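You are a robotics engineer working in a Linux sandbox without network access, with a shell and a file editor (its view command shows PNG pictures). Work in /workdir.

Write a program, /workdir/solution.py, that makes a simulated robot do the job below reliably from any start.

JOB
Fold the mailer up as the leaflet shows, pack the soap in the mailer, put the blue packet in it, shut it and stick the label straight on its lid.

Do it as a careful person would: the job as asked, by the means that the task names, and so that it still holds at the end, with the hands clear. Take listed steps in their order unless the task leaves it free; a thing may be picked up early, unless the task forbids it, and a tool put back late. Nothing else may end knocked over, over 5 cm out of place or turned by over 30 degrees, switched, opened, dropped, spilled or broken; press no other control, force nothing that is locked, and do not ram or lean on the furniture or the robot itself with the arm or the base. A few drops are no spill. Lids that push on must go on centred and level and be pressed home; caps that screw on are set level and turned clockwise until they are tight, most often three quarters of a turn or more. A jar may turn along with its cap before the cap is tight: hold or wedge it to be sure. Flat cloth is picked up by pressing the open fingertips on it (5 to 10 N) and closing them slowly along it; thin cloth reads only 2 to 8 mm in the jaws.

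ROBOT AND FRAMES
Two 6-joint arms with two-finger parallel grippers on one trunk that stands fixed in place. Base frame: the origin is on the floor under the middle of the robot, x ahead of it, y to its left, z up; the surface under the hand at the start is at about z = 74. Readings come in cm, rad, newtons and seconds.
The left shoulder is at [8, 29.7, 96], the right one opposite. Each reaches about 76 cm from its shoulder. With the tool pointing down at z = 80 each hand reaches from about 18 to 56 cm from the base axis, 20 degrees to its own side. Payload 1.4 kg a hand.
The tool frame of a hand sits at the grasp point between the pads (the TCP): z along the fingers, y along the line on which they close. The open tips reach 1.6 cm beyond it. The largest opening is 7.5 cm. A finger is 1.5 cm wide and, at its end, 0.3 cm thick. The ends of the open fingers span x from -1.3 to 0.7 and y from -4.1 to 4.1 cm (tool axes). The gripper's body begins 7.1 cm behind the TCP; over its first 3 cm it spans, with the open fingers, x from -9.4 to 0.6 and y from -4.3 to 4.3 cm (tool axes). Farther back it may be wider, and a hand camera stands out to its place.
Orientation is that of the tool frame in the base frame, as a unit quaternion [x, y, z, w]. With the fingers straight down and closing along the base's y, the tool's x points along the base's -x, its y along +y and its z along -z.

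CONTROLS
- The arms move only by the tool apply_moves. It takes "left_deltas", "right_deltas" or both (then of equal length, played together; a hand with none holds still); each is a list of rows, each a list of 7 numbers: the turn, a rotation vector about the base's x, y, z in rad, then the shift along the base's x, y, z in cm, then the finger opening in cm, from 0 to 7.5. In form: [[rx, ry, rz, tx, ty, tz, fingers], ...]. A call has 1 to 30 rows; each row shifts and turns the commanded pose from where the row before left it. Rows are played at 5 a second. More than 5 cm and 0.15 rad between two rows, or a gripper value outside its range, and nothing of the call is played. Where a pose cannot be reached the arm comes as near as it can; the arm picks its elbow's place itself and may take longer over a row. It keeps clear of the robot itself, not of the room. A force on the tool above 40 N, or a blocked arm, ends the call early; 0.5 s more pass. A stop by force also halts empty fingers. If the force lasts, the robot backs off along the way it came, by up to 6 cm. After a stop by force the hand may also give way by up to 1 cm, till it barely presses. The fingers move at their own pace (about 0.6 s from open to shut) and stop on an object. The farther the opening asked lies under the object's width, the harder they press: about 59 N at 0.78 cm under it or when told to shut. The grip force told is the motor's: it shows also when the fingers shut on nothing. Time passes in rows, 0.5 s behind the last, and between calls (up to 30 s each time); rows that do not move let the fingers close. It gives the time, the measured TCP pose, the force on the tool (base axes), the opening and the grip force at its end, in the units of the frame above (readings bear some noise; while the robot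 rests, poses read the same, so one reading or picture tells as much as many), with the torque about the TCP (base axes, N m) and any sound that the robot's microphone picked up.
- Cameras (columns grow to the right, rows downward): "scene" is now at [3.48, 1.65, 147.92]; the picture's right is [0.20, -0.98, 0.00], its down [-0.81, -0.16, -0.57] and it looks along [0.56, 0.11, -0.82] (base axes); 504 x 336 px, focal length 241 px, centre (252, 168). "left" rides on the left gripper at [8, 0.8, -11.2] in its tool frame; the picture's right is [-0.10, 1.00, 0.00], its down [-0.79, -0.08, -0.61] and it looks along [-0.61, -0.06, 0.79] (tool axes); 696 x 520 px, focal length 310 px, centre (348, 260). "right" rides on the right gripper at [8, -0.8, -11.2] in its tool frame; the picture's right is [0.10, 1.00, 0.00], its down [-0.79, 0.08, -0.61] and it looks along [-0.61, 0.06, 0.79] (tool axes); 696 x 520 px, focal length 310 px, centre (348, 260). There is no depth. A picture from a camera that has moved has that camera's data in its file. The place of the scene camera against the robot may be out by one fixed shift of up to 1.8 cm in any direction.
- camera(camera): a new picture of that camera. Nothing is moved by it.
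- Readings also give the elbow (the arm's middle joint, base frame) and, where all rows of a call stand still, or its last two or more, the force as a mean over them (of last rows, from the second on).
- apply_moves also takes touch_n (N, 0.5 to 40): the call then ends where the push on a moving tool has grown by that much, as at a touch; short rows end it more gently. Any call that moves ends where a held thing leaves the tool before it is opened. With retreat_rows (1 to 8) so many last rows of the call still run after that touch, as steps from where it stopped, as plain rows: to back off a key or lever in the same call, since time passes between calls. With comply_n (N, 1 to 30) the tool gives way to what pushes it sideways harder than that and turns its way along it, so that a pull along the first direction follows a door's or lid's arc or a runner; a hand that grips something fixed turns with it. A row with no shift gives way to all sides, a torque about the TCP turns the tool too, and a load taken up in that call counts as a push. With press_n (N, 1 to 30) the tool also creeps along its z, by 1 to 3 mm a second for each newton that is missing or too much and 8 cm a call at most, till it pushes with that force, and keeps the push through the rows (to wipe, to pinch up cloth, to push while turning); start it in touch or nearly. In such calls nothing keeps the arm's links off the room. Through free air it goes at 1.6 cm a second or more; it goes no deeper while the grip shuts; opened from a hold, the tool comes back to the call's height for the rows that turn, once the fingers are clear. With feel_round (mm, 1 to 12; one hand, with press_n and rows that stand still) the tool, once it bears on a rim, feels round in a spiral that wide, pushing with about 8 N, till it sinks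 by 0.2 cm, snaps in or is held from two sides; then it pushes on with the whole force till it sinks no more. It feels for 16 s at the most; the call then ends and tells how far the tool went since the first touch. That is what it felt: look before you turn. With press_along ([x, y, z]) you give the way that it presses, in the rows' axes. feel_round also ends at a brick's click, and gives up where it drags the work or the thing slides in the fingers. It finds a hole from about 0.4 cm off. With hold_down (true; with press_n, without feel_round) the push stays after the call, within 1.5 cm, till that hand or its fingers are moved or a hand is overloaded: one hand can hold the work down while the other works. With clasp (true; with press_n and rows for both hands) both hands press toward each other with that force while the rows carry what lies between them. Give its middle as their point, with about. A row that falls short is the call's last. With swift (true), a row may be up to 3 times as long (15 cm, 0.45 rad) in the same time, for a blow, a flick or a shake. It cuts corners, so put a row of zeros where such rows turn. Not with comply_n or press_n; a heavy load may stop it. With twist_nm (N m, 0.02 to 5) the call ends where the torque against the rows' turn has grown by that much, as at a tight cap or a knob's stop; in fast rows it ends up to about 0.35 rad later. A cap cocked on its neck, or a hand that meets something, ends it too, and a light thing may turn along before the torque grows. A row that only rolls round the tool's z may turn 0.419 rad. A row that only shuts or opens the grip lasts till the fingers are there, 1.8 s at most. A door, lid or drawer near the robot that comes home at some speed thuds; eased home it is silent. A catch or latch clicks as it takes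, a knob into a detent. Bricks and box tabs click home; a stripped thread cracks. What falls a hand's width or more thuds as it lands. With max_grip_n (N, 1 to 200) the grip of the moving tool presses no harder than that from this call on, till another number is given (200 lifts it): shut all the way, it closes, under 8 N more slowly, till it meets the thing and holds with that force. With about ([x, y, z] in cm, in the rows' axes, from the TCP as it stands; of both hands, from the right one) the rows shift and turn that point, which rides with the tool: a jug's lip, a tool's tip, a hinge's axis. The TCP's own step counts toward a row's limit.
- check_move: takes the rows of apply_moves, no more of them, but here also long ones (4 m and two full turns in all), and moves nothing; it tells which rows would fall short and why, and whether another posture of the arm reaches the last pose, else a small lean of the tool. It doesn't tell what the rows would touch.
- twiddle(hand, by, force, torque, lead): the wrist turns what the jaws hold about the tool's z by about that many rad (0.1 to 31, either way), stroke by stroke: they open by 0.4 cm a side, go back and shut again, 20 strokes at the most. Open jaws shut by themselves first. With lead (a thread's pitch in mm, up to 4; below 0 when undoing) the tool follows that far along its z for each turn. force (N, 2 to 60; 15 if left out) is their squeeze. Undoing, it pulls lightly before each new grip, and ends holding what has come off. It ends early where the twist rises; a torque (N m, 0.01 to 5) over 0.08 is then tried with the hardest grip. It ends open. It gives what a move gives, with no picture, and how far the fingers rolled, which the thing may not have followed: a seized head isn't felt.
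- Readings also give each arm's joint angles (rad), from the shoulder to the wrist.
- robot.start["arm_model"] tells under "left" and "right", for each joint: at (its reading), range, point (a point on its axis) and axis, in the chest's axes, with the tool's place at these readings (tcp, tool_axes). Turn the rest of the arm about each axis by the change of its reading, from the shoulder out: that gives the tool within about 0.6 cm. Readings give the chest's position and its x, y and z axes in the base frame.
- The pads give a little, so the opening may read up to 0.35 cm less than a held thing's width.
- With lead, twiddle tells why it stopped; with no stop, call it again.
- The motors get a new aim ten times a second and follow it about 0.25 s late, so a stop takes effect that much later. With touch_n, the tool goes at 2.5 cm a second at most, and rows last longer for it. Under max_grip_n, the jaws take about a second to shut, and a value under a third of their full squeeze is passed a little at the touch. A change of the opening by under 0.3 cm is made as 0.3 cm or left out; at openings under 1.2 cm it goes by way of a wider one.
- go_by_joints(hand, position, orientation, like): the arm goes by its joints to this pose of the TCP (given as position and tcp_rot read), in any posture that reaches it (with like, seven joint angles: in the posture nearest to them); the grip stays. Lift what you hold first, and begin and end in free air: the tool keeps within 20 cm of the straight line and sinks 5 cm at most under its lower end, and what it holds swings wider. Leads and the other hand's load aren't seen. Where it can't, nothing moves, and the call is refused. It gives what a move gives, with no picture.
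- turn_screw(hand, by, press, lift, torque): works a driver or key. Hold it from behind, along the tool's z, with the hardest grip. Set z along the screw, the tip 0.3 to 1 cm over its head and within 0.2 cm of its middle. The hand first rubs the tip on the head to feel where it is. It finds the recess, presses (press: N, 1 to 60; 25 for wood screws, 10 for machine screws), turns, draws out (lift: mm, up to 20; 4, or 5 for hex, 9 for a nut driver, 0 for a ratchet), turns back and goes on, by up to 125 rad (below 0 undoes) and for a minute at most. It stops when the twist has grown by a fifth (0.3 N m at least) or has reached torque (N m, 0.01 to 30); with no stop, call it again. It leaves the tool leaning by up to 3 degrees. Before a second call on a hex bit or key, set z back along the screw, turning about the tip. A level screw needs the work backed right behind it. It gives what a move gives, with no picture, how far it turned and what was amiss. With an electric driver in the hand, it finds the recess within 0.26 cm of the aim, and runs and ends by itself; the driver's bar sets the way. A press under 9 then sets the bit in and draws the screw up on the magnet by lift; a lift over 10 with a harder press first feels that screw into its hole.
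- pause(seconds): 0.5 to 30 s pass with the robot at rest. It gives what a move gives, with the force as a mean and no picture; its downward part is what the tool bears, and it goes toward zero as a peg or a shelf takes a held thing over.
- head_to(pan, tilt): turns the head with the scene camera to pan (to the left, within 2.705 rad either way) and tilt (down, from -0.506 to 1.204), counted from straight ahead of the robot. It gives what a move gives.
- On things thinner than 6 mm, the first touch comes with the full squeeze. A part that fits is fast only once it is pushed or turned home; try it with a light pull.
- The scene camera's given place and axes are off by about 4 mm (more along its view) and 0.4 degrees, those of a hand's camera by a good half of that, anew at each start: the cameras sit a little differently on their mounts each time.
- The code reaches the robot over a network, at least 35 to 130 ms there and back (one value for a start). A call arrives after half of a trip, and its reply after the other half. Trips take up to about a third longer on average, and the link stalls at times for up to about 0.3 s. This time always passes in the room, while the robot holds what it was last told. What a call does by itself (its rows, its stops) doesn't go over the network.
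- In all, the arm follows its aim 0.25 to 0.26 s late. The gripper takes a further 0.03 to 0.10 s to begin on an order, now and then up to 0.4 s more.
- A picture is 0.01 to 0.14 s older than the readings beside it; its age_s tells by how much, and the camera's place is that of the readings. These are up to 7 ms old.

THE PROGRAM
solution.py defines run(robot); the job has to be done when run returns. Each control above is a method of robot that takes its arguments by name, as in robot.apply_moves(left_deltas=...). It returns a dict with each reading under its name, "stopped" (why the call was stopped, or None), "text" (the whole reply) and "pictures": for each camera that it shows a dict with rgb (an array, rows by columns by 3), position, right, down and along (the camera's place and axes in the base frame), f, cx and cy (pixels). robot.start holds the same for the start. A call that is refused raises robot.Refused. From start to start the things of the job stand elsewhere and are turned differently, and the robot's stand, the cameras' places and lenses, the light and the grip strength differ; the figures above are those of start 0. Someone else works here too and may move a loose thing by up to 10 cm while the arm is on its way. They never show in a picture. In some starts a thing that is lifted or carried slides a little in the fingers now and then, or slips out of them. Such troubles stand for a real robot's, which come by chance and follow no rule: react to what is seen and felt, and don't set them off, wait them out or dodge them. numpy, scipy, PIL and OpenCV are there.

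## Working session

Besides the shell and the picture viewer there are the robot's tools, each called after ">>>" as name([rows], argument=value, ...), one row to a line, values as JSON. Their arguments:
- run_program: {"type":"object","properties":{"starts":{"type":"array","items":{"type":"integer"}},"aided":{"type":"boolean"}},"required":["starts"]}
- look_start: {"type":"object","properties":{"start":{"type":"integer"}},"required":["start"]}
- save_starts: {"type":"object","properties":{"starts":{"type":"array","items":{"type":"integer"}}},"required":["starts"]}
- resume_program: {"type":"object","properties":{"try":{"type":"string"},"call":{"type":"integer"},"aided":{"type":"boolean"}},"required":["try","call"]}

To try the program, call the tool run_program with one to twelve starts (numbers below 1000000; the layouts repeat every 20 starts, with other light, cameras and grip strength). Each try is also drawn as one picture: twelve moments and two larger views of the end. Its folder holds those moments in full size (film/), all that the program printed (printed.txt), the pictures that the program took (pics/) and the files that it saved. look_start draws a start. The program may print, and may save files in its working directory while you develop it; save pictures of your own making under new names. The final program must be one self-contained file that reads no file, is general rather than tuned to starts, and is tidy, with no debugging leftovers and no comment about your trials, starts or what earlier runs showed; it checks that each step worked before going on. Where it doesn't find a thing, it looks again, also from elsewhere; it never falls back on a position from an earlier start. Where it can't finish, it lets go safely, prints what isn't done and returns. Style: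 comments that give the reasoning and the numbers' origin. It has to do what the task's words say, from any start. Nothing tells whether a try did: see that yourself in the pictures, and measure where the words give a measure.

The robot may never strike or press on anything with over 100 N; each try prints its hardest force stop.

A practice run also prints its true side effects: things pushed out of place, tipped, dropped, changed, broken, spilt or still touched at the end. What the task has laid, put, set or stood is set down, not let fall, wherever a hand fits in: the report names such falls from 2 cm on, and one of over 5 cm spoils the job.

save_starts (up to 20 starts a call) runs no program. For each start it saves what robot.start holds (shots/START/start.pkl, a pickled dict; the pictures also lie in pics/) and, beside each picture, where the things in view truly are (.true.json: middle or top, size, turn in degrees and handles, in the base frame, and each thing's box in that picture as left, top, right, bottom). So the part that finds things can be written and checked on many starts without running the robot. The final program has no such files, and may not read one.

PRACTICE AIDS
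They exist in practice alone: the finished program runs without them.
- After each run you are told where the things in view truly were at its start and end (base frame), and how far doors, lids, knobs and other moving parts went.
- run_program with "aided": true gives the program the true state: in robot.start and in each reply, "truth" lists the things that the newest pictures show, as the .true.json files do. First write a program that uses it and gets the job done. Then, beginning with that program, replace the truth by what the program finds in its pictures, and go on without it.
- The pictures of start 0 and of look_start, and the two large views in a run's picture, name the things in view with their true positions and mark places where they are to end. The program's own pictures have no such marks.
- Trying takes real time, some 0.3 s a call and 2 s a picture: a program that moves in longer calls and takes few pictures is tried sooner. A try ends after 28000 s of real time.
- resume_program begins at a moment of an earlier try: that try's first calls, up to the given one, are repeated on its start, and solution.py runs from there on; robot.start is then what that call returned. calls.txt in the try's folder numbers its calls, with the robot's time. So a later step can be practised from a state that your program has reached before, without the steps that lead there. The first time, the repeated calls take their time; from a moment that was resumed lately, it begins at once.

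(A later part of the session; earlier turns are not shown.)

>>> run_program(starts=[253,254,255,256,257,258,259,260,261,262,263,264])

```text
start 253: the program ran to its end; ended at 945 s after 554 calls; force stops 0; side effects: none; picture: runs/104_start253/film.png
truly, at the start (base frame, cm): mailer middle [37.9, 12.6, 74.1], turned -71.0 degrees; soap middle [28.6, 44.7, 74.9], turned -161.0 degrees; mailer inside top [38.2, 12.8, 74.3], turned -71.0 degrees; blue packet middle [45.7, 39.8, 74.8], turned -179.0 degrees; label middle [32.6, -28.8, 81.5], turned -79.0 degrees; mailer left inner wall middle [31.9, 29.5, 74.1], turned to -0.0 degrees (shut 90.0, open 0.0); mailer left wall top middle [32.9, 26.8, 74.1], turned to -0.0 degrees (shut 90.0, open 0.0); mailer left outer wall middle [33.9, 23.9, 74.1], turned to -0.0 degrees (shut 90.0, open 0.0); mailer right front ear middle [34.3, -0.5, 74.1], turned to -0.0 degrees (shut 90.0, open 0.0); mailer left back ear middle [41.4, 25.7, 74.1], turned to 0.0 degrees (shut 90.0, open 0.0); mailer left front ear middle [26.9, 20.7, 74.1], turned to -0.0 degrees (shut 90.0, open 0.0); mailer front wall middle [30.5, 10.1, 74.1], turned to 0.0 degrees (shut 90.0, open 0.0); mailer right outer wall middle [41.8, 1.3, 74.1], turned to -0.0 degrees (shut 90.0, open 0.0); mailer right wall top middle [42.8, -1.5, 74.1], turned to -0.0 degrees (shut 90.0, open 0.0); mailer left lid wing middle [49.2, 27.3, 74.1], turned to 0.0 degrees (shut 90.0, open 0.0); mailer right inner wall middle [43.8, -4.3, 74.1], turned to 0.0 degrees (shut 90.0, open 0.0)
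truly, at the end (base frame, cm): label middle [40.0, 5.0, 79.4], turned -89.0 degrees; bottle cap middle [38.7, -65.5, 75.1], turned 90.0 degrees; folded red t-shirt middle [41.9, 70.5, 77.1], turned -89.0 degrees; label feeder middle [37.1, -27.9, 77.7], turned -79.0 degrees; folded red t-shirt middle [42.2, 70.9, 75.0], turned -91.0 degrees; refill bottle middle [47.7, -71.5, 80.9], turned 4.0 degrees; refill bottle middle [47.7, -80.0, 80.9], turned -90.0 degrees; refill bottle middle [56.2, -71.5, 80.9], turned 51.0 degrees; mailer left wall top middle [39.9, 15.6, 79.5], turned to 80.4 degrees (shut 90.0, open 0.0); mailer left outer wall middle [39.9, 15.9, 76.8], turned to 89.5 degrees (shut 90.0, open 0.0)
truly, parts that move: mailer left inner wall turns from 90 (shut) to 0 (open) degrees: -0 at the start, -0 to 110.3 on the way, 98.7 at the end; mailer left wall top turns from 90 (shut) to 0 (open) degrees: -0 at the start, -0 to 99.5 on the way, 80.4 at the end; mailer left outer wall turns from 90 (shut) to 0 (open) degrees: -0 at the start, -0 to 90.5 on the way, 89.5 at the end; mailer right front ear turns from 90 (shut) to 0 (open) degrees: -0 at the start, -11.6 to 140.6 on the way, 89.4 at the end; mailer left back ear turns from 90 (shut) to 0 (open) degrees: 0 at the start, -8.9 to 141.3 on the way, 89.5 at the end; mailer left front ear turns from 90 (shut) to 0 (open) degrees: -0 at the start, -11.6 to 144.1 on the way, 89.4 at the end; mailer front wall turns from 90 (shut) to 0 (open) degrees: 0 at the start, 0 to 141.9 on the way, 89.3 at the end; mailer right outer wall turns from 90 (shut) to 0 (open) degrees: -0 at the start, -0.3 to 90.5 on the way, 89.6 at the end
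The label lies 0.4 cm from its place, turned by 0.0 degrees.
The mailer is folded, packed, shut and labelled.

start 254: the program ran to its end; ended at 1038 s after 613 calls; force stops 0; side effects: none; picture: runs/104_start254/film.png
truly, at the start (base frame, cm): mailer middle [38.5, 2.7, 74.1], turned -78.0 degrees; soap middle [32.8, 30.0, 74.9], turned 158.0 degrees; mailer inside top [38.9, 2.7, 74.3], turned -78.0 degrees; blue packet middle [51.0, 23.3, 74.8], turned 52.0 degrees; label middle [46.1, -30.4, 81.5], turned -126.0 degrees; mailer left wall top middle [35.5, 17.4, 74.1], turned to -0.0 degrees (shut 90.0, open 0.0); mailer left outer wall middle [36.1, 14.4, 74.1], turned to -0.0 degrees (shut 90.0, open 0.0); mailer left inner wall middle [35.0, 20.2, 74.1], turned to -0.0 degrees (shut 90.0, open 0.0); mailer right front ear middle [33.3, -9.9, 74.1], turned to 0.0 degrees (shut 90.0, open 0.0); mailer left back ear middle [43.8, 15.2, 74.1], turned to 0.0 degrees (shut 90.0, open 0.0); mailer front wall middle [30.9, 1.1, 74.1], turned to 0.0 degrees (shut 90.0, open 0.0); mailer left front ear middle [28.8, 12.1, 74.1], turned to -0.0 degrees (shut 90.0, open 0.0); mailer right outer wall middle [40.9, -9.1, 74.2], turned to 0.0 degrees (shut 90.0, open 0.0); mailer right wall top middle [41.5, -12.0, 74.2], turned to -0.0 degrees (shut 90.0, open 0.0); mailer left lid wing middle [51.7, 15.7, 74.2], turned to 0.0 degrees (shut 90.0, open 0.0); mailer back wall middle [46.2, 4.2, 74.2], turned to 0.0 degrees (shut 90.0, open 0.0)
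truly, at the end (base frame, cm): label middle [41.0, 3.7, 79.4], turned -91.0 degrees; folded red t-shirt middle [41.9, 60.5, 77.1], turned -89.0 degrees; folded red t-shirt middle [42.2, 60.9, 75.0], turned -91.0 degrees; bottle cap middle [38.7, -75.5, 75.1], turned 90.0 degrees; label feeder middle [49.8, -33.1, 77.7], turned -126.0 degrees; refill bottle middle [47.7, -81.5, 80.9], turned 4.0 degrees; mailer left wall top middle [40.8, 14.8, 79.5], turned to 80.6 degrees (shut 90.0, open 0.0)
truly, parts that move: mailer left wall top turns from 90 (shut) to 0 (open) degrees: -0 at the start, -0 to 99.3 on the way, 80.6 at the end; mailer left outer wall turns from 90 (shut) to 0 (open) degrees: -0 at the start, -0 to 90.5 on the way, 89.5 at the end; mailer left inner wall turns from 90 (shut) to 0 (open) degrees: -0 at the start, -0 to 100.9 on the way, 98.6 at the end; mailer right front ear turns from 90 (shut) to 0 (open) degrees: 0 at the start, -10.6 to 139.7 on the way, 89.4 at the end; mailer left back ear turns from 90 (shut) to 0 (open) degrees: 0 at the start, -8.3 to 133.4 on the way, 89.5 at the end; mailer front wall turns from 90 (shut) to 0 (open) degrees: 0 at the start, 0 to 141.5 on the way, 89.2 at the end; mailer left front ear turns from 90 (shut) to 0 (open) degrees: -0 at the start, -10.6 to 143.2 on the way, 89.4 at the end; mailer right outer wall turns from 90 (shut) to 0 (open) degrees: 0 at the start, -0.3 to 90.5 on the way, 89.5 at the end
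Trouble in folding the right wing and the tuck flap: the tuck did not stay folded.
The label lies 0.2 cm from its place, turned by 0.5 degrees.
The mailer is folded, packed, shut and labelled.

start 255: the program ran to its end; ended at 992 s after 597 calls; force stops 0; side effects: none; picture: runs/104_start255/film.png
truly, at the start (base frame, cm): mailer middle [32.3, -1.2, 74.1], turned -81.0 degrees; soap middle [47.5, 18.3, 74.9], turned -152.0 degrees; mailer inside top [32.7, -1.1, 74.3], turned -81.0 degrees; blue packet middle [36.8, 23.0, 74.8], turned 12.0 degrees; label middle [42.2, -24.4, 81.5], turned -113.0 degrees; mailer right outer wall middle [34.3, -13.0, 74.1], turned to -0.0 degrees (shut 90.0, open 0.0); mailer right front ear middle [26.6, -13.5, 74.1], turned to -0.0 degrees (shut 90.0, open 0.0); mailer right wall top middle [34.7, -15.9, 74.1], turned to -0.0 degrees (shut 90.0, open 0.0); mailer right inner wall middle [35.2, -18.8, 74.1], turned to 0.0 degrees (shut 90.0, open 0.0); mailer right back ear middle [41.7, -11.0, 74.1], turned to 0.0 degrees (shut 90.0, open 0.0); mailer front wall middle [24.6, -2.4, 74.1], turned to 0.0 degrees (shut 90.0, open 0.0); mailer left inner wall middle [29.3, 16.5, 74.1], turned to -0.0 degrees (shut 90.0, open 0.0); mailer left wall top middle [29.8, 13.6, 74.1], turned to -0.0 degrees (shut 90.0, open 0.0); mailer back wall middle [40.0, 0.1, 74.1], turned to -0.0 degrees (shut 90.0, open 0.0); mailer left back ear middle [38.0, 11.2, 74.1], turned to 0.0 degrees (shut 90.0, open 0.0); mailer left outer wall middle [30.3, 10.7, 74.1], turned to -0.0 degrees (shut 90.0, open 0.0)
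truly, at the end (base frame, cm): label middle [39.9, 4.2, 79.4], turned -89.0 degrees; folded red t-shirt middle [36.9, 60.5, 77.1], turned -89.0 degrees; folded red t-shirt middle [37.2, 61.0, 75.0], turned -91.0 degrees; refill bottle middle [42.7, -81.5, 80.9], turned 4.0 degrees; label feeder middle [46.4, -26.2, 77.7], turned -113.0 degrees; mailer left wall top middle [39.7, 15.1, 79.5], turned to 79.8 degrees (shut 90.0, open 0.0); refill bottle middle [51.2, -81.5, 80.9], turned 51.0 degrees; mailer left outer wall middle [39.7, 15.4, 76.8], turned to 89.6 degrees (shut 90.0, open 0.0)
truly, parts that move: mailer right outer wall turns from 90 (shut) to 0 (open) degrees: -0 at the start, -0 to 90.5 on the way, 89.6 at the end; mailer right front ear turns from 90 (shut) to 0 (open) degrees: -0 at the start, -11 to 138.5 on the way, 89.4 at the end; mailer right wall top turns from 90 (shut) to 0 (open) degrees: -0 at the start, -0.3 to 92.2 on the way, 79.7 at the end; mailer right inner wall turns from 90 (shut) to 0 (open) degrees: 0 at the start, 0 to 110 on the way, 99.4 at the end; mailer right back ear turns from 90 (shut) to 0 (open) degrees: 0 at the start, -8 to 138.6 on the way, 89.5 at the end; mailer front wall turns from 90 (shut) to 0 (open) degrees: 0 at the start, 0 to 141.7 on the way, 89.2 at the end; mailer left inner wall turns from 90 (shut) to 0 (open) degrees: -0 at the start, -0 to 109.6 on the way, 99.3 at the end; mailer left wall top turns from 90 (shut) to 0 (open) degrees: -0 at the start, -0 to 99.5 on the way, 79.8 at the end
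The label lies 0.2 cm from its place, turned by 0.5 degrees.
The mailer is folded, packed, shut and labelled.

start 256: the program ran to its end; ended at 1055 s after 628 calls; force stops 0; side effects: none; picture: runs/104_start256/film.png
truly, at the start (base frame, cm): mailer middle [40.5, -1.2, 74.1], turned 103.0 degrees; soap middle [33.6, 25.2, 74.9], turned 144.0 degrees; mailer inside top [40.1, -1.3, 74.3], turned 103.0 degrees; blue packet middle [44.2, 38.6, 74.8], turned 23.0 degrees; label middle [31.6, -42.2, 81.5], turned -96.0 degrees; mailer right inner wall middle [36.5, 16.2, 74.1], turned to 0.0 degrees (shut 90.0, open 0.0); mailer right wall top middle [37.1, 13.4, 74.1], turned to -0.0 degrees (shut 90.0, open 0.0); mailer right outer wall middle [37.8, 10.5, 74.1], turned to -0.0 degrees (shut 90.0, open 0.0); mailer right back ear middle [30.5, 8.0, 74.1], turned to 0.0 degrees (shut 90.0, open 0.0); mailer right front ear middle [45.4, 11.5, 74.1], turned to -0.0 degrees (shut 90.0, open 0.0); mailer lid middle [25.4, -4.7, 74.1], turned to -0.0 degrees (shut 90.0, open 0.0); mailer left lid wing middle [27.6, -14.5, 74.1], turned to 0.0 degrees (shut 90.0, open 0.0); mailer back wall middle [32.9, -2.9, 74.1], turned to -0.0 degrees (shut 90.0, open 0.0); mailer tuck flap middle [18.4, -6.3, 74.1], turned to -0.0 degrees (shut 90.0, open 0.0); mailer left back ear middle [35.6, -13.8, 74.1], turned to 0.0 degrees (shut 90.0, open 0.0); mailer right lid wing middle [23.1, 5.2, 74.1], turned to 0.0 degrees (shut 90.0, open 0.0)
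truly, at the end (base frame, cm): label middle [40.8, 3.1, 79.4], turned -97.0 degrees; label feeder middle [36.1, -42.7, 77.7], turned -96.0 degrees; folded red t-shirt middle [41.9, 55.5, 77.1], turned -89.0 degrees; folded red t-shirt middle [42.2, 56.0, 75.0], turned -91.0 degrees; bottle cap middle [38.7, -80.5, 75.1], turned 90.0 degrees; mailer left wall top middle [40.9, 14.3, 79.5], turned to 79.8 degrees (shut 90.0, open 0.0)
truly, parts that move: mailer right inner wall turns from 90 (shut) to 0 (open) degrees: 0 at the start, -0.1 to 108.5 on the way, 97.6 at the end; mailer right wall top turns from 90 (shut) to 0 (open) degrees: -0 at the start, -0.3 to 97.8 on the way, 81.6 at the end; mailer right outer wall turns from 90 (shut) to 0 (open) degrees: -0 at the start, -0 to 90.5 on the way, 89.5 at the end; mailer right back ear turns from 90 (shut) to 0 (open) degrees: 0 at the start, -8 to 141 on the way, 89.5 at the end; mailer right front ear turns from 90 (shut) to 0 (open) degrees: -0 at the start, -12.4 to 142.8 on the way, 89.4 at the end; mailer lid turns from 90 (shut) to 0 (open) degrees: -0 at the start, -5.8 to 91.5 on the way, 91.4 at the end; mailer left lid wing turns from 90 (shut) to 0 (open) degrees: 0 at the start, 0 to 137.6 on the way, 88.8 at the end; mailer back wall turns from 90 (shut) to 0 (open) degrees: -0 at the start, -0 to 140 on the way, 91.2 at the end
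Trouble in checking that the label is straight: the label does not lie straight on the lid.
Trouble in checking that the label is straight: the label does not lie straight on the lid.
Trouble in checking that the label is straight: the label does not lie straight on the lid.
Trouble in checking that the label is straight: the label does not lie straight on the lid.
Not done: checking that the label is straight.

start 257: the program ran to its end; ended at 1058 s after 601 calls; force stops 0; side effects: none; picture: runs/104_start257/film.png
truly, at the start (base frame, cm): mailer middle [29.0, 12.2, 74.1], turned -71.0 degrees; soap middle [48.9, 42.1, 74.9], turned -27.0 degrees; mailer inside top [29.4, 12.4, 74.3], turned -71.0 degrees; blue packet middle [38.9, 35.6, 74.8], turned -82.0 degrees; label middle [36.7, -18.1, 81.5], turned -58.0 degrees; mailer right front ear middle [25.4, -0.8, 74.1], turned to -0.0 degrees (shut 90.0, open 0.0); mailer right outer wall middle [32.9, 0.9, 74.1], turned to -0.0 degrees (shut 90.0, open 0.0); mailer right wall top middle [33.8, -1.9, 74.1], turned to -0.0 degrees (shut 90.0, open 0.0); mailer right inner wall middle [34.8, -4.7, 74.1], turned to 0.0 degrees (shut 90.0, open 0.0); mailer front wall middle [21.7, 9.8, 74.1], turned to 0.0 degrees (shut 90.0, open 0.0); mailer right back ear middle [39.9, 4.1, 74.1], turned to 0.0 degrees (shut 90.0, open 0.0); mailer left lid wing middle [40.5, 26.8, 74.1], turned to 0.0 degrees (shut 90.0, open 0.0); mailer left back ear middle [32.7, 25.3, 74.1], turned to 0.0 degrees (shut 90.0, open 0.0); mailer left inner wall middle [23.3, 29.2, 74.1], turned to -0.0 degrees (shut 90.0, open 0.0); mailer back wall middle [36.4, 14.8, 74.1], turned to -0.0 degrees (shut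 90.0, open 0.0); mailer left wall top middle [24.2, 26.4, 74.1], turned to -0.0 degrees (shut 90.0, open 0.0)
truly, at the end (base frame, cm): label middle [38.7, 8.2, 79.4], turned -89.0 degrees; bottle cap middle [33.7, -65.5, 75.1], turned 90.0 degrees; folded red t-shirt middle [36.9, 70.5, 77.1], turned -89.0 degrees; folded red t-shirt middle [37.2, 70.9, 75.0], turned -91.0 degrees; refill bottle middle [42.7, -71.5, 80.9], turned 4.0 degrees; refill bottle middle [51.2, -71.5, 80.9], turned 51.0 degrees; refill bottle middle [42.7, -80.0, 80.9], turned -90.0 degrees; mailer left wall top middle [38.7, 19.2, 79.5], turned to 79.8 degrees (shut 90.0, open 0.0); mailer left outer wall middle [38.7, 19.5, 76.8], turned to 89.6 degrees (shut 90.0, open 0.0); mailer left inner wall middle [38.7, 18.8, 77.0], turned to 99.3 degrees (shut 90.0, open 0.0); mailer left lid wing middle [38.7, 18.4, 77.3], turned to 88.8 degrees (shut 90.0, open 0.0); refill bottle middle [51.2, -80.0, 80.9], turned -43.0 degrees; label feeder middle [40.6, -15.7, 77.7], turned -58.0 degrees
truly, parts that move: mailer right front ear turns from 90 (shut) to 0 (open) degrees: -0 at the start, -12.2 to 140 on the way, 89.4 at the end; mailer right outer wall turns from 90 (shut) to 0 (open) degrees: -0 at the start, -0 to 90.5 on the way, 89.5 at the end; mailer right wall top turns from 90 (shut) to 0 (open) degrees: -0 at the start, -0.3 to 98.2 on the way, 81.9 at the end; mailer right inner wall turns from 90 (shut) to 0 (open) degrees: 0 at the start, -0.1 to 109.6 on the way, 97.3 at the end; mailer front wall turns from 90 (shut) to 0 (open) degrees: 0 at the start, 0 to 142.2 on the way, 89.3 at the end; mailer right back ear turns from 90 (shut) to 0 (open) degrees: 0 at the start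, -7.8 to 139.7 on the way, 89.5 at the end; mailer left lid wing turns from 90 (shut) to 0 (open) degrees: 0 at the start, -0.3 to 143.4 on the way, 88.8 at the end; mailer left back ear turns from 90 (shut) to 0 (open) degrees: 0 at the start, -1.1 to 133.3 on the way, 89.5 at the end
The label lies 0.2 cm from its place, turned by 0.5 degrees.
The mailer is folded, packed, shut and labelled.

start 258: the program ran to its end; ended at 1008 s after 575 calls; force stops 0; side effects: none; picture: runs/104_start258/film.png
truly, at the start (base frame, cm): mailer middle [35.2, -0.6, 74.1], turned -115.0 degrees; soap middle [28.8, 42.2, 74.9], turned 43.0 degrees; mailer inside top [35.5, -0.8, 74.3], turned -115.0 degrees; blue packet middle [44.0, 27.0, 74.8], turned 45.0 degrees; label middle [40.4, -26.1, 81.5], turned -108.0 degrees; mailer left front ear middle [33.0, 12.8, 74.1], turned to -0.0 degrees (shut 90.0, open 0.0); mailer left inner wall middle [42.8, 15.5, 74.1], turned to -0.0 degrees (shut 90.0, open 0.0); mailer left wall top middle [41.6, 12.9, 74.1], turned to -0.0 degrees (shut 90.0, open 0.0); mailer left outer wall middle [40.3, 10.2, 74.1], turned to -0.0 degrees (shut 90.0, open 0.0); mailer right front ear middle [23.4, -7.5, 74.1], turned to -0.0 degrees (shut 90.0, open 0.0); mailer front wall middle [28.1, 2.7, 74.1], turned to 0.0 degrees (shut 90.0, open 0.0); mailer right outer wall middle [30.0, -11.5, 74.1], turned to -0.0 degrees (shut 90.0, open 0.0); mailer right wall top middle [28.7, -14.2, 74.1], turned to -0.0 degrees (shut 90.0, open 0.0); mailer right inner wall middle [27.5, -16.8, 74.1], turned to 0.0 degrees (shut 90.0, open 0.0); mailer right back ear middle [37.3, -14.0, 74.1], turned to 0.0 degrees (shut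 90.0, open 0.0); mailer back wall middle [42.2, -4.0, 74.1], turned to -0.0 degrees (shut 90.0, open 0.0)
truly, at the end (base frame, cm): label middle [40.0, 4.1, 79.4], turned -89.0 degrees; folded red t-shirt middle [36.9, 65.5, 77.1], turned -89.0 degrees; folded red t-shirt middle [37.2, 66.0, 75.0], turned -91.0 degrees; bottle cap middle [33.7, -70.5, 75.1], turned 90.0 degrees; refill bottle middle [42.7, -76.5, 80.9], turned 4.0 degrees; label feeder middle [44.7, -27.5, 77.7], turned -108.0 degrees; refill bottle middle [51.2, -76.5, 80.9], turned 51.0 degrees; refill bottle middle [42.7, -85.0, 80.9], turned -90.0 degrees; mailer left wall top middle [39.7, 15.1, 79.5], turned to 80.4 degrees (shut 90.0, open 0.0)
truly, parts that move: mailer left front ear turns from 90 (shut) to 0 (open) degrees: -0 at the start, -11 to 142 on the way, 89.4 at the end; mailer left inner wall turns from 90 (shut) to 0 (open) degrees: -0 at the start, -0.1 to 100.6 on the way, 98.7 at the end; mailer left wall top turns from 90 (shut) to 0 (open) degrees: -0 at the start, -0 to 99.3 on the way, 80.4 at the end; mailer left outer wall turns from 90 (shut) to 0 (open) degrees: -0 at the start, -0 to 90.5 on the way, 89.5 at the end; mailer right front ear turns from 90 (shut) to 0 (open) degrees: -0 at the start, -11 to 140 on the way, 89.4 at the end; mailer front wall turns from 90 (shut) to 0 (open) degrees: 0 at the start, 0 to 141.7 on the way, 89.3 at the end; mailer right outer wall turns from 90 (shut) to 0 (open) degrees: -0 at the start, -0 to 90.5 on the way, 89.5 at the end; mailer right wall top turns from 90 (shut) to 0 (open) degrees: -0 at the start, -0.3 to 98.8 on the way, 81.8 at the end
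The label lies 0.1 cm from its place, turned by 0.5 degrees.
The mailer is folded, packed, shut and labelled.

start 259: the program ran to its end; ended at 1096 s after 672 calls; force stops 0; side effects: none; picture: runs/104_start259/film.png
truly, at the start (base frame, cm): mailer middle [37.3, -0.4, 74.1], turned -142.0 degrees; soap middle [53.5, 24.1, 74.9], turned 136.0 degrees; mailer inside top [37.6, -0.7, 74.3], turned -142.0 degrees; blue packet middle [31.6, 21.1, 74.8], turned 125.0 degrees; label middle [33.5, -31.4, 81.5], turned -70.0 degrees; mailer right back ear middle [33.1, -13.3, 74.1], turned to 0.0 degrees (shut 90.0, open 0.0); mailer right outer wall middle [27.8, -7.7, 74.1], turned to -0.0 degrees (shut 90.0, open 0.0); mailer right wall top middle [25.5, -9.5, 74.1], turned to -0.0 degrees (shut 90.0, open 0.0); mailer right inner wall middle [23.2, -11.3, 74.1], turned to 0.0 degrees (shut 90.0, open 0.0); mailer right lid wing middle [38.8, -18.8, 74.1], turned to 0.0 degrees (shut 90.0, open 0.0); label feeder middle [37.8, -29.9, 77.7], turned -70.0 degrees; mailer front wall middle [32.6, 5.8, 74.1], turned to 0.0 degrees (shut 90.0, open 0.0); mailer back wall middle [42.1, -6.5, 74.1], turned to -0.0 degrees (shut 90.0, open 0.0); mailer right front ear middle [23.8, -1.1, 74.1], turned to -0.0 degrees (shut 90.0, open 0.0); mailer left front ear middle [41.5, 12.6, 74.1], turned to -0.0 degrees (shut 90.0, open 0.0); mailer lid middle [46.8, -12.6, 74.1], turned to -0.0 degrees (shut 90.0, open 0.0)
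truly, at the end (base frame, cm): label middle [41.2, 3.9, 79.4], turned -90.0 degrees; folded red t-shirt middle [41.9, 60.5, 77.1], turned -89.0 degrees; folded red t-shirt middle [42.2, 60.9, 75.0], turned -91.0 degrees; label feeder middle [37.8, -29.9, 77.7], turned -70.0 degrees; bottle cap middle [38.7, -75.5, 75.1], turned 90.0 degrees; refill bottle middle [47.7, -81.5, 80.9], turned 4.0 degrees; mailer left wall top middle [41.2, 14.6, 79.5], turned to 80.9 degrees (shut 90.0, open 0.0); mailer left outer wall middle [41.2, 14.9, 76.8], turned to 89.5 degrees (shut 90.0, open 0.0)
truly, parts that move: mailer right back ear turns from 90 (shut) to 0 (open) degrees: 0 at the start, -8.1 to 140 on the way, 89.5 at the end; mailer right outer wall turns from 90 (shut) to 0 (open) degrees: -0 at the start, -0 to 90.5 on the way, 89.5 at the end; mailer right wall top turns from 90 (shut) to 0 (open) degrees: -0 at the start, -0.3 to 98.2 on the way, 81.7 at the end; mailer right inner wall turns from 90 (shut) to 0 (open) degrees: 0 at the start, 0 to 107.5 on the way, 97.4 at the end; mailer right lid wing turns from 90 (shut) to 0 (open) degrees: 0 at the start, 0 to 145.4 on the way, 88.8 at the end; mailer front wall turns from 90 (shut) to 0 (open) degrees: 0 at the start, 0 to 141.5 on the way, 89.2 at the end; mailer back wall turns from 90 (shut) to 0 (open) degrees: -0 at the start, -0 to 138.3 on the way, 91.2 at the end; mailer right front ear turns from 90 (shut) to 0 (open) degrees: -0 at the start, -10.5 to 139.3 on the way, 89.4 at the end
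Trouble in making room: row 2 steps farther than a row can; nothing moved.
Trouble in folding the right wing and the tuck flap: the tuck did not stay folded.
The label lies 0.3 cm from its place, turned by 0.0 degrees.
The mailer is folded, packed, shut and labelled.

start 260: the program ran to its end; ended at 979 s after 584 calls; force stops 0; side effects: none; picture: runs/104_start260/film.png
truly, at the start (base frame, cm): mailer middle [51.2, 6.8, 74.1], turned 37.0 degrees; soap middle [44.0, 39.6, 74.9], turned 64.0 degrees; mailer inside top [51.0, 7.2, 74.3], turned 37.0 degrees; blue packet middle [59.2, 44.9, 74.8], turned 0.0 degrees; label middle [54.4, -24.5, 81.5], turned -110.0 degrees; mailer left inner wall middle [36.8, -3.8, 74.1], turned to -0.0 degrees (shut 90.0, open 0.0); mailer left wall top middle [39.2, -2.1, 74.1], turned to -0.0 degrees (shut 90.0, open 0.0); mailer left outer wall middle [41.6, -0.3, 74.1], turned to -0.0 degrees (shut 90.0, open 0.0); mailer left back ear middle [37.6, 6.3, 74.1], turned to 0.0 degrees (shut 90.0, open 0.0); mailer tuck flap middle [37.7, 25.1, 74.1], turned to -0.0 degrees (shut 90.0, open 0.0); mailer left front ear middle [46.8, -6.0, 74.1], turned to -0.0 degrees (shut 90.0, open 0.0); mailer left lid wing middle [33.8, 13.3, 74.1], turned to 0.0 degrees (shut 90.0, open 0.0); mailer lid middle [42.0, 19.2, 74.1], turned to -0.0 degrees (shut 90.0, open 0.0); mailer right lid wing middle [50.1, 25.3, 74.1], turned to 0.0 degrees (shut 90.0, open 0.0); mailer back wall middle [46.5, 13.1, 74.1], turned to -0.0 degrees (shut 90.0, open 0.0); mailer front wall middle [55.8, 0.6, 74.1], turned to 0.0 degrees (shut 90.0, open 0.0)
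truly, at the end (base frame, cm): label middle [41.3, 3.9, 79.4], turned -91.0 degrees; folded red t-shirt middle [46.9, 65.5, 77.1], turned -89.0 degrees; bottle cap middle [43.7, -70.5, 75.1], turned 90.0 degrees; folded red t-shirt middle [47.2, 65.9, 75.0], turned -91.0 degrees; refill bottle middle [52.7, -76.5, 80.9], turned 4.0 degrees; mailer left wall top middle [41.3, 14.9, 79.5], turned to 81.3 degrees (shut 90.0, open 0.0)
truly, parts that move: mailer left inner wall turns from 90 (shut) to 0 (open) degrees: -0 at the start, -0 to 109.9 on the way, 97.8 at the end; mailer left wall top turns from 90 (shut) to 0 (open) degrees: -0 at the start, -0 to 99.5 on the way, 81.3 at the end; mailer left outer wall turns from 90 (shut) to 0 (open) degrees: -0 at the start, -0 to 90.5 on the way, 89.5 at the end; mailer left back ear turns from 90 (shut) to 0 (open) degrees: 0 at the start, -1.1 to 135.8 on the way, 89.4 at the end; mailer tuck flap turns from 90 (shut) to 0 (open) degrees: -0 at the start, -0 to 142.3 on the way, 88.1 at the end; mailer left front ear turns from 90 (shut) to 0 (open) degrees: -0 at the start, -12.6 to 142.7 on the way, 89.4 at the end; mailer left lid wing turns from 90 (shut) to 0 (open) degrees: 0 at the start, 0 to 140 on the way, 88.8 at the end; mailer lid turns from 90 (shut) to 0 (open) degrees: -0 at the start, -4.4 to 91.5 on the way, 91.4 at the end
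The label lies 0.1 cm from its place, turned by 0.0 degrees.
The mailer is folded, packed, shut and labelled.

start 261: the program ran to its end; ended at 1070 s after 599 calls; force stops 0; side effects: none; picture: runs/104_start261/film.png
truly, at the start (base frame, cm): mailer middle [39.9, 10.6, 74.1], turned 81.0 degrees; soap middle [35.4, 48.7, 74.9], turned 86.0 degrees; mailer inside top [39.5, 10.7, 74.3], turned 81.0 degrees; blue packet middle [31.9, 33.8, 74.8], turned 36.0 degrees; label middle [34.0, -24.0, 81.5], turned -110.0 degrees; label feeder middle [38.3, -25.5, 77.7], turned -110.0 degrees; mailer right lid wing middle [26.1, 23.0, 74.1], turned to 0.0 degrees (shut 90.0, open 0.0); mailer right back ear middle [34.1, 22.9, 74.1], turned to 0.0 degrees (shut 90.0, open 0.0); mailer right wall top middle [42.2, 25.4, 74.1], turned to -0.0 degrees (shut 90.0, open 0.0); mailer right inner wall middle [42.7, 28.3, 74.1], turned to 0.0 degrees (shut 90.0, open 0.0); mailer right outer wall middle [41.7, 22.5, 74.1], turned to -0.0 degrees (shut 90.0, open 0.0); mailer lid middle [24.6, 13.0, 74.1], turned to -0.0 degrees (shut 90.0, open 0.0); mailer back wall middle [32.2, 11.8, 74.1], turned to -0.0 degrees (shut 90.0, open 0.0); mailer tuck flap middle [17.4, 14.2, 74.1], turned to -0.0 degrees (shut 90.0, open 0.0); mailer right front ear middle [49.2, 20.5, 74.1], turned to -0.0 degrees (shut 90.0, open 0.0); bottle cap middle [33.7, -65.5, 75.1], turned 90.0 degrees
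truly, at the end (base frame, cm): label middle [40.8, 4.0, 79.4], turned -91.0 degrees; bottle cap middle [33.7, -65.5, 75.1], turned 90.0 degrees; folded red t-shirt middle [36.9, 70.5, 77.1], turned -89.0 degrees; folded red t-shirt middle [37.2, 70.9, 75.0], turned -91.0 degrees; refill bottle middle [42.7, -71.5, 80.9], turned 4.0 degrees; label feeder middle [38.3, -25.5, 77.7], turned -110.0 degrees; refill bottle middle [42.7, -80.0, 80.9], turned -90.0 degrees; refill bottle middle [51.2, -71.5, 80.9], turned 51.0 degrees; refill bottle middle [51.2, -80.0, 80.9], turned -43.0 degrees; mailer left wall top middle [41.2, 14.6, 79.5], turned to 80.2 degrees (shut 90.0, open 0.0); mailer left outer wall middle [41.2, 14.9, 76.8], turned to 89.6 degrees (shut 90.0, open 0.0)
truly, parts that move: mailer right lid wing turns from 90 (shut) to 0 (open) degrees: 0 at the start, 0 to 145.6 on the way, 88.8 at the end; mailer right back ear turns from 90 (shut) to 0 (open) degrees: 0 at the start, -8.2 to 136.4 on the way, 89.5 at the end; mailer right wall top turns from 90 (shut) to 0 (open) degrees: -0 at the start, -0.3 to 98.1 on the way, 81.4 at the end; mailer right inner wall turns from 90 (shut) to 0 (open) degrees: 0 at the start, -0.1 to 109.3 on the way, 97.7 at the end; mailer right outer wall turns from 90 (shut) to 0 (open) degrees: -0 at the start, -0.3 to 90.5 on the way, 89.5 at the end; mailer lid turns from 90 (shut) to 0 (open) degrees: -0 at the start, -3.6 to 91.5 on the way, 91.4 at the end; mailer back wall turns from 90 (shut) to 0 (open) degrees: -0 at the start, -0 to 121.6 on the way, 91.2 at the end; mailer tuck flap turns from 90 (shut) to 0 (open) degrees: -0 at the start, -0 to 140.5 on the way, 88.1 at the end
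The label lies 0.5 cm from its place, turned by 0.0 degrees.
The mailer is folded, packed, shut and labelled.

start 262: the program ran to its end; ended at 977 s after 584 calls; force stops 0; side effects: none; picture: runs/104_start262/film.png
truly, at the start (base frame, cm): mailer middle [33.8, 5.0, 74.1], turned -72.0 degrees; soap middle [31.0, 49.6, 74.9], turned 72.0 degrees; mailer inside top [34.2, 5.1, 74.3], turned -72.0 degrees; blue packet middle [49.9, 28.8, 74.8], turned -59.0 degrees; label middle [52.2, -25.3, 81.5], turned -88.0 degrees; mailer left inner wall middle [28.3, 22.0, 74.1], turned to -0.0 degrees (shut 90.0, open 0.0); mailer left wall top middle [29.2, 19.3, 74.1], turned to -0.0 degrees (shut 90.0, open 0.0); mailer left outer wall middle [30.1, 16.4, 74.1], turned to -0.0 degrees (shut 90.0, open 0.0); mailer front wall middle [26.4, 2.6, 74.1], turned to 0.0 degrees (shut 90.0, open 0.0); mailer left back ear middle [37.6, 18.0, 74.1], turned to 0.0 degrees (shut 90.0, open 0.0); mailer right front ear middle [30.0, -8.0, 74.1], turned to -0.0 degrees (shut 90.0, open 0.0); mailer left front ear middle [23.1, 13.3, 74.1], turned to -0.0 degrees (shut 90.0, open 0.0); mailer right outer wall middle [37.5, -6.4, 74.1], turned to -0.0 degrees (shut 90.0, open 0.0); mailer right wall top middle [38.5, -9.2, 74.1], turned to -0.0 degrees (shut 90.0, open 0.0); mailer left lid wing middle [45.4, 19.4, 74.1], turned to 0.0 degrees (shut 90.0, open 0.0); mailer right inner wall middle [39.4, -12.0, 74.1], turned to 0.0 degrees (shut 90.0, open 0.0)
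truly, at the end (base frame, cm): label middle [39.1, 4.6, 79.4], turned -90.0 degrees; bottle cap middle [38.7, -65.5, 75.1], turned 90.0 degrees; folded red t-shirt middle [41.9, 70.5, 77.1], turned -89.0 degrees; folded red t-shirt middle [42.2, 70.9, 75.0], turned -91.0 degrees; refill bottle middle [47.7, -71.5, 80.9], turned 4.0 degrees; refill bottle middle [47.7, -80.0, 80.9], turned -90.0 degrees; refill bottle middle [56.2, -71.5, 80.9], turned 51.0 degrees; mailer left wall top middle [38.9, 15.3, 79.5], turned to 80.4 degrees (shut 90.0, open 0.0); mailer left outer wall middle [38.9, 15.6, 76.8], turned to 89.5 degrees (shut 90.0, open 0.0)
truly, parts that move: mailer left inner wall turns from 90 (shut) to 0 (open) degrees: -0 at the start, -0 to 110.3 on the way, 98.7 at the end; mailer left wall top turns from 90 (shut) to 0 (open) degrees: -0 at the start, -0 to 99.4 on the way, 80.4 at the end; mailer left outer wall turns from 90 (shut) to 0 (open) degrees: -0 at the start, -0 to 90.5 on the way, 89.5 at the end; mailer front wall turns from 90 (shut) to 0 (open) degrees: 0 at the start, 0 to 142.1 on the way, 89.3 at the end; mailer left back ear turns from 90 (shut) to 0 (open) degrees: 0 at the start, -1.1 to 141.2 on the way, 89.5 at the end; mailer right front ear turns from 90 (shut) to 0 (open) degrees: -0 at the start, -12 to 144.8 on the way, 89.4 at the end; mailer left front ear turns from 90 (shut) to 0 (open) degrees: -0 at the start, -12 to 144.5 on the way, 89.4 at the end; mailer right outer wall turns from 90 (shut) to 0 (open) degrees: -0 at the start, -0 to 90.5 on the way, 89.5 at the end
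The label lies 0.1 cm from its place, turned by 0.0 degrees.
The mailer is folded, packed, shut and labelled.

start 263: the program ran to its end; ended at 985 s after 567 calls; force stops 0; side effects: none; picture: runs/104_start263/film.png
truly, at the start (base frame, cm): mailer middle [37.1, 0.1, 74.1], turned -84.0 degrees; soap middle [57.1, 25.3, 74.9], turned -99.0 degrees; mailer inside top [37.5, 0.1, 74.3], turned -84.0 degrees; blue packet middle [35.8, 36.7, 74.8], turned -66.0 degrees; label middle [54.3, -26.1, 81.5], turned -86.0 degrees; mailer left inner wall middle [35.2, 17.9, 74.1], turned to -0.0 degrees (shut 90.0, open 0.0); mailer left wall top middle [35.5, 15.0, 74.1], turned to -0.0 degrees (shut 90.0, open 0.0); mailer left outer wall middle [35.8, 12.0, 74.1], turned to -0.0 degrees (shut 90.0, open 0.0); mailer left back ear middle [43.5, 12.1, 74.1], turned to 0.0 degrees (shut 90.0, open 0.0); mailer left front ear middle [28.3, 10.4, 74.1], turned to -0.0 degrees (shut 90.0, open 0.0); mailer left lid wing middle [51.4, 11.8, 74.1], turned to 0.0 degrees (shut 90.0, open 0.0); mailer back wall middle [44.8, 0.9, 74.1], turned to -0.0 degrees (shut 90.0, open 0.0); mailer front wall middle [29.3, -0.7, 74.1], turned to 0.0 degrees (shut 90.0, open 0.0); mailer lid middle [52.4, 1.8, 74.1], turned to -0.0 degrees (shut 90.0, open 0.0); folded red t-shirt middle [41.9, 55.5, 77.1], turned -89.0 degrees; bottle cap middle [38.7, -80.5, 75.1], turned 90.0 degrees
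truly, at the end (base frame, cm): label middle [39.7, 4.3, 79.4], turned -90.0 degrees; folded red t-shirt middle [41.9, 55.5, 77.1], turned -89.0 degrees; folded red t-shirt middle [42.2, 55.9, 75.0], turned -91.0 degrees; mailer left wall top middle [39.4, 15.1, 79.5], turned to 81.0 degrees (shut 90.0, open 0.0); mailer left outer wall middle [39.4, 15.5, 76.8], turned to 89.5 degrees (shut 90.0, open 0.0)
truly, parts that move: mailer left inner wall turns from 90 (shut) to 0 (open) degrees: -0 at the start, -0 to 109.4 on the way, 98.1 at the end; mailer left wall top turns from 90 (shut) to 0 (open) degrees: -0 at the start, -0 to 99.4 on the way, 81 at the end; mailer left outer wall turns from 90 (shut) to 0 (open) degrees: -0 at the start, -0 to 90.5 on the way, 89.5 at the end; mailer left back ear turns from 90 (shut) to 0 (open) degrees: 0 at the start, -1.1 to 138.7 on the way, 89.5 at the end; mailer left front ear turns from 90 (shut) to 0 (open) degrees: -0 at the start, -11.7 to 142.5 on the way, 89.4 at the end; mailer left lid wing turns from 90 (shut) to 0 (open) degrees: 0 at the start, 0 to 138.8 on the way, 88.8 at the end; mailer back wall turns from 90 (shut) to 0 (open) degrees: -0 at the start, -0 to 140.1 on the way, 91.2 at the end; mailer front wall turns from 90 (shut) to 0 (open) degrees: 0 at the start, 0 to 142 on the way, 89.2 at the end
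The label lies 0.1 cm from its place, turned by 0.5 degrees.
The mailer is folded, packed, shut and labelled.

start 264: the program ran to its end; ended at 942 s after 550 calls; force stops 0; side effects: none; picture: runs/104_start264/film.png
truly, at the start (base frame, cm): mailer middle [41.8, 13.7, 74.1], turned -76.0 degrees; soap middle [52.6, 47.2, 74.9], turned 104.0 degrees; mailer inside top [42.2, 13.8, 74.3], turned -76.0 degrees; blue packet middle [52.7, 35.8, 74.8], turned -166.0 degrees; label middle [41.8, -21.0, 81.5], turned -69.0 degrees; mailer right front ear middle [37.0, 1.0, 74.1], turned to -0.0 degrees (shut 90.0, open 0.0); mailer front wall middle [34.2, 11.9, 74.1], turned to 0.0 degrees (shut 90.0, open 0.0); mailer right outer wall middle [44.6, 2.1, 74.1], turned to -0.0 degrees (shut 90.0, open 0.0); mailer right wall top middle [45.3, -0.8, 74.1], turned to -0.0 degrees (shut 90.0, open 0.0); mailer right inner wall middle [46.0, -3.7, 74.1], turned to 0.0 degrees (shut 90.0, open 0.0); mailer left front ear middle [31.7, 22.8, 74.1], turned to -0.0 degrees (shut 90.0, open 0.0); folded red t-shirt middle [46.9, 70.5, 77.1], turned -89.0 degrees; mailer right back ear middle [51.9, 4.6, 74.1], turned to 0.0 degrees (shut 90.0, open 0.0); folded red t-shirt middle [47.2, 70.9, 75.0], turned -91.0 degrees; mailer back wall middle [49.4, 15.6, 74.1], turned to -0.0 degrees (shut 90.0, open 0.0); mailer left outer wall middle [39.0, 25.4, 74.1], turned to -0.0 degrees (shut 90.0, open 0.0)
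truly, at the end (base frame, cm): label middle [39.6, 3.3, 79.4], turned -92.0 degrees; bottle cap middle [43.7, -65.5, 75.1], turned 90.0 degrees; folded red t-shirt middle [46.9, 70.5, 77.1], turned -89.0 degrees; folded red t-shirt middle [47.2, 70.9, 75.0], turned -91.0 degrees; refill bottle middle [52.7, -71.5, 80.9], turned 4.0 degrees; mailer left wall top middle [39.7, 14.2, 79.5], turned to 80.6 degrees (shut 90.0, open 0.0)
truly, parts that move: mailer right front ear turns from 90 (shut) to 0 (open) degrees: -0 at the start, -10.7 to 141.9 on the way, 89.4 at the end; mailer front wall turns from 90 (shut) to 0 (open) degrees: 0 at the start, 0 to 141.5 on the way, 89.2 at the end; mailer right outer wall turns from 90 (shut) to 0 (open) degrees: -0 at the start, -0.2 to 90.5 on the way, 89.5 at the end; mailer right wall top turns from 90 (shut) to 0 (open) degrees: -0 at the start, -0.1 to 98 on the way, 80.6 at the end; mailer right inner wall turns from 90 (shut) to 0 (open) degrees: 0 at the start, 0 to 109.7 on the way, 98.5 at the end; mailer left front ear turns from 90 (shut) to 0 (open) degrees: -0 at the start, -10.7 to 144.5 on the way, 89.4 at the end; mailer right back ear turns from 90 (shut) to 0 (open) degrees: 0 at the start, -8.2 to 138.7 on the way, 89.5 at the end; mailer back wall turns from 90 (shut) to 0 (open) degrees: -0 at the start, -0 to 122.1 on the way, 91.2 at the end
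The label lies 0.0 cm from its place, turned by 0.5 degrees.
The mailer is folded, packed, shut and labelled.
```

```bash
cd /workdir; ls runs/104_start256/ runs/104_start256/pics | tail -40; tail -90 runs/104_start256/calls.txt | cut -c1-200
```

```text
582_right.json
582_right.png
584_right.json
584_right.png
591_left.json
591_left.png
592_scene.json
592_scene.png
593_left.json
593_left.png
594_right.json
594_right.png
618_scene.json
618_scene.png
619_left.json
619_left.png
621_scene.json
621_scene.png
622_scene.json
622_scene.png
651_scene.json
651_scene.png
652_left.json
652_left.png
654_scene.json
654_scene.png
655_scene.json
655_scene.png
656_scene.json
656_scene.png
657_scene.json
657_scene.png
658_scene.json
658_scene.png
659_scene.json
659_scene.png
660_scene.json
660_scene.png
661_scene.json
661_scene.png
539 910.1 s apply_moves
540 915.2 s apply_moves
541 916.1 s apply_moves
542 916.2 s camera
543 916.3 s camera
544 922.6 s apply_moves
545 922.7 s camera
546 922.9 s camera
547 923.1 s camera
548 929.8 s apply_moves
549 929.9 s camera
550 931.3 s apply_moves
551 931.4 s camera
552 934.7 s apply_moves
553 936.9 s apply_moves
554 941.0 s apply_moves
555 947.7 s apply_moves
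556 948.9 s apply_moves
557 953.5 s apply_moves
558 953.6 s camera
559 953.9 s camera
560 954.0 s camera
561 954.1 s camera
562 955.3 s apply_moves
563 958.1 s apply_moves
564 961.7 s apply_moves
565 963.3 s apply_moves
566 964.9 s apply_moves
567 966.0 s apply_moves
568 967.4 s apply_moves
569 968.4 s apply_moves
570 969.9 s apply_moves
571 971.0 s apply_moves
572 972.2 s apply_moves
573 973.2 s apply_moves
574 974.3 s apply_moves
575 975.3 s apply_moves
576 976.3 s apply_moves
577 977.3 s apply_moves
578 978.7 s apply_moves
579 981.7 s apply_moves
580 982.5 s apply_moves
581 984.0 s apply_moves
582 990.5 s apply_moves
583 991.3 s apply_moves
584 993.9 s apply_moves
585 994.0 s camera
586 994.1 s camera
587 1000.5 s apply_moves
588 1000.6 s camera
589 1000.8 s camera
590 1007.9 s apply_moves
591 1010.5 s apply_moves
592 1011.9 s apply_moves
593 1013.4 s apply_moves
594 1014.7 s apply_moves
595 1015.9 s apply_moves
596 1017.6 s apply_moves
597 1018.8 s apply_moves
598 1020.0 s apply_moves
599 1021.6 s apply_moves
600 1022.8 s apply_moves
601 1023.8 s apply_moves
602 1025.6 s apply_moves
603 1026.7 s apply_moves
604 1027.8 s apply_moves
605 1029.5 s apply_moves
606 1030.7 s apply_moves
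607 1031.8 s apply_moves
608 1033.7 s apply_moves
609 1034.8 s apply_moves
610 1035.9 s apply_moves
611 1037.8 s apply_moves
612 1039.0 s apply_moves
613 1040.3 s apply_moves
614 1041.9 s apply_moves
615 1043.1 s apply_moves
616 1044.6 s apply_moves
617 1046.9 s apply_moves
618 1047.0 s camera
619 1047.2 s camera
620 1053.4 s apply_moves
621 1053.5 s camera
622 1053.7 s camera
623 1053.9 s camera
624 1054.1 s camera
625 1054.3 s camera
626 1054.5 s camera
627 1054.7 s camera
628 1054.8 s camera
```

View /workdir/runs/104_start256/film.png

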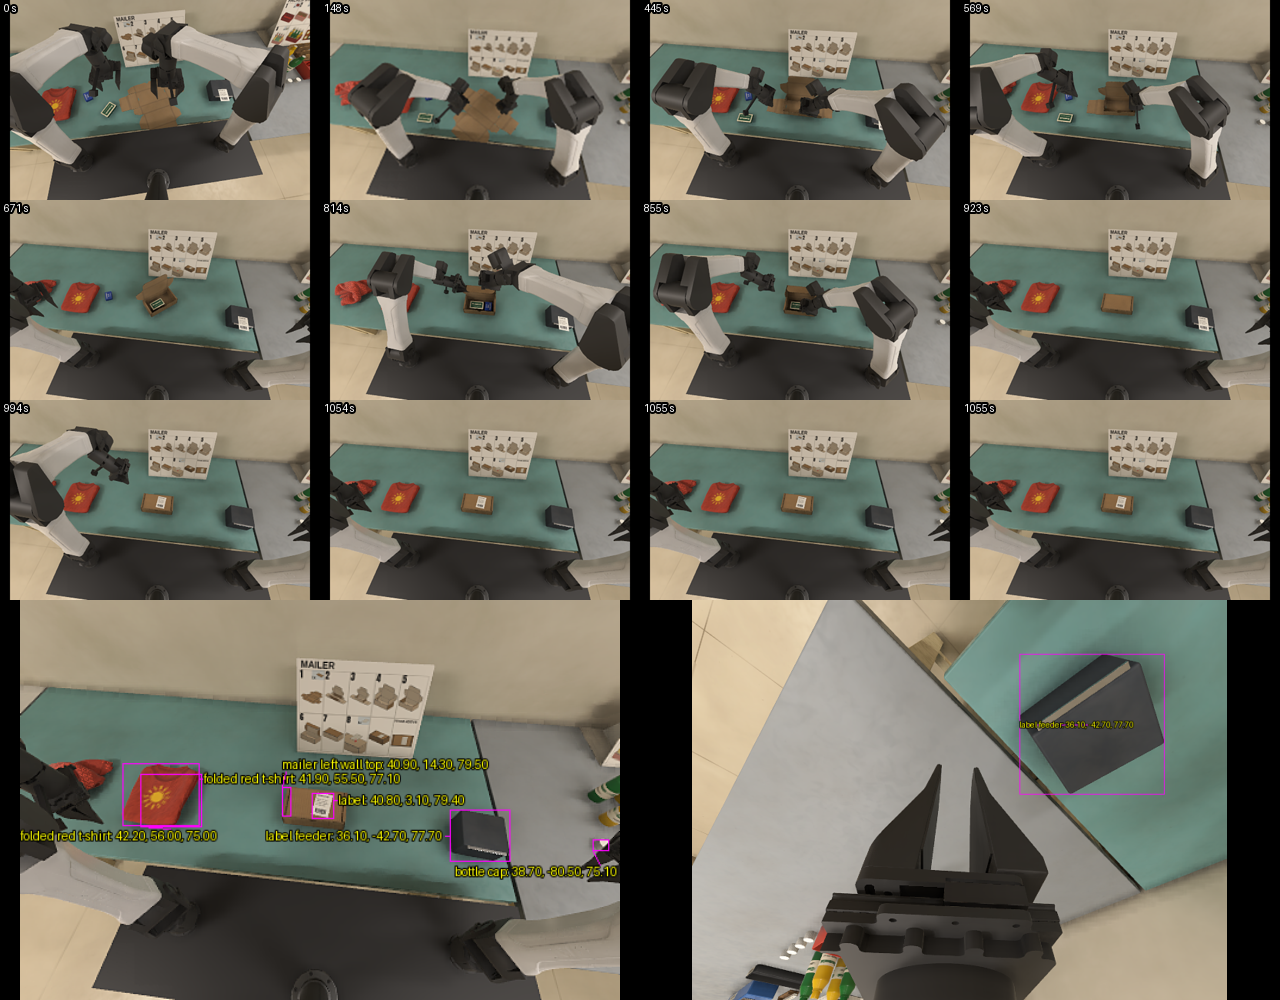

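```bash
cd /workdir; cat dev/vv.py | head -50; python3 dev/vv.py 256:104 582 584 591 593 594 619 c3 s520
```

```text
import sys;sys.path.insert(0,'/workdir')
from solution import *
import glob
from PIL import Image
def rd(start,run=None): return sorted(glob.glob(f'/workdir/runs/{run:03d}_start{start}' if run else f'/workdir/runs/*_start{start}'))[-1]
def lv(start,n,run=None): return lf(glob.glob(f'{rd(start,run)}/view_{n:03d}_*')[0])
def lf(f):
    d=pickle.load(open(f,'rb'))
    if 'png' in d: d['rgb']=cv2.imdecode(d['png'],1)
    v=View(d,d['camera'],(d['ms']['x'],d['ms']['y'],74) if d.get('ms') else (40,0,74)); v.truth=truth(dict(truth=d['truth'] or [])); v.things={t['name']:t for t in d['truth'] or []}; v.file=f; v.where=d.get('where')
    v.m=Mailer(0,0,0).changed(d['ms']) if d.get('ms') else None
    if d.get('table') is not None: v.keep_to(d['table'])
    return v
def sv(im,n='a'): Image.fromarray(np.clip(im,0,255).astype(np.uint8)).save(f'/workdir/v/{n}.png')
def drawn(v,m=None,size=440,half=24,masks=False):
    im=v.rgb.copy(); m=m or v.m
    if masks: im=0.5*im+127*np.dstack([v.card|v.pale,v.table|v.pale,v.blue|v.pale])
    if 'scene' in v.file and m is not None and half:
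        c=v.pixels(m.frame[:3,3]+[3,0,4]); r=half*v.f/np.linalg.norm(v.camera[:3,3]-m.frame[:3,3]); k=size/2/r; o=np.array([size/2,size*3/8])-k*c
    else: k=size/im.shape[1]; o=np.zeros(2)
    im=cv2.warpAffine(im,np.array([[k,0,o[0]],[0,k,o[1]]]),(size,size*3//4),flags=cv2.INTER_CUBIC).clip(0,255).astype(np.uint8)
    v.to=lambda p:(16*(k*v.pixels(p)+o)).clip(-3e4,3e4).astype(np.int32)
    return im
def lines(v,im,m,col=(0,255,255)):
    for name,T in m.placements().items(): cv2.polylines(im,[v.to(at(T,facing(PANELS[name][2],T,v.camera)))],True,col,1,cv2.LINE_AA,4)
    return im
def tile(ims,cols=3,n='a'):
    ims=list(ims)+[0*ims[0]]*(-len(ims)%cols if len(ims)>cols else 0); sv(np.vstack([np.hstack(ims[k:k+cols]) for k in range(0,len(ims),cols)]),n)
if __name__=='__main__':
    # vv.py START[:RUN] n n ... [m] [l] [sSIZE] [cCOLS]
    s,*r=map(int,sys.argv[1].split(':')); ims=[]; A=sys.argv[2:]; opt=lambda c,d:next((int(a[1:]) for a in A if a[0]==c),d)
    for n in [int(a) for a in A if a.isdigit()]:
        v=lv(s,n,*r); im=drawn(v,size=opt('s',440),half=opt('h',24),masks='m' in A)
        if 'l' in A: lines(v,im,v.m)
        if 'scene' not in v.file: im=np.ascontiguousarray(im[::-1,::-1])
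        cv2.putText(im,str(n),(2,14),0,.5,(255,255,0),1); ims.append(im)
    tile(ims,opt('c',3))Traceback (most recent call last):
  File "/workdir/dev/vv.py", line 33, in <module>
    v=lv(s,n,*r); im=drawn(v,size=opt('s',440),half=opt('h',24),masks='m' in A)
  File "/workdir/dev/vv.py", line 6, in lv
    def lv(start,n,run=None): return lf(glob.glob(f'{rd(start,run)}/view_{n:03d}_*')[0])
                                        ~~~~~~~~~~~~~~~~~~~~~~~~~~~~~~~~~~~~~~~~~~~~^^^
IndexError: list index out of range
```

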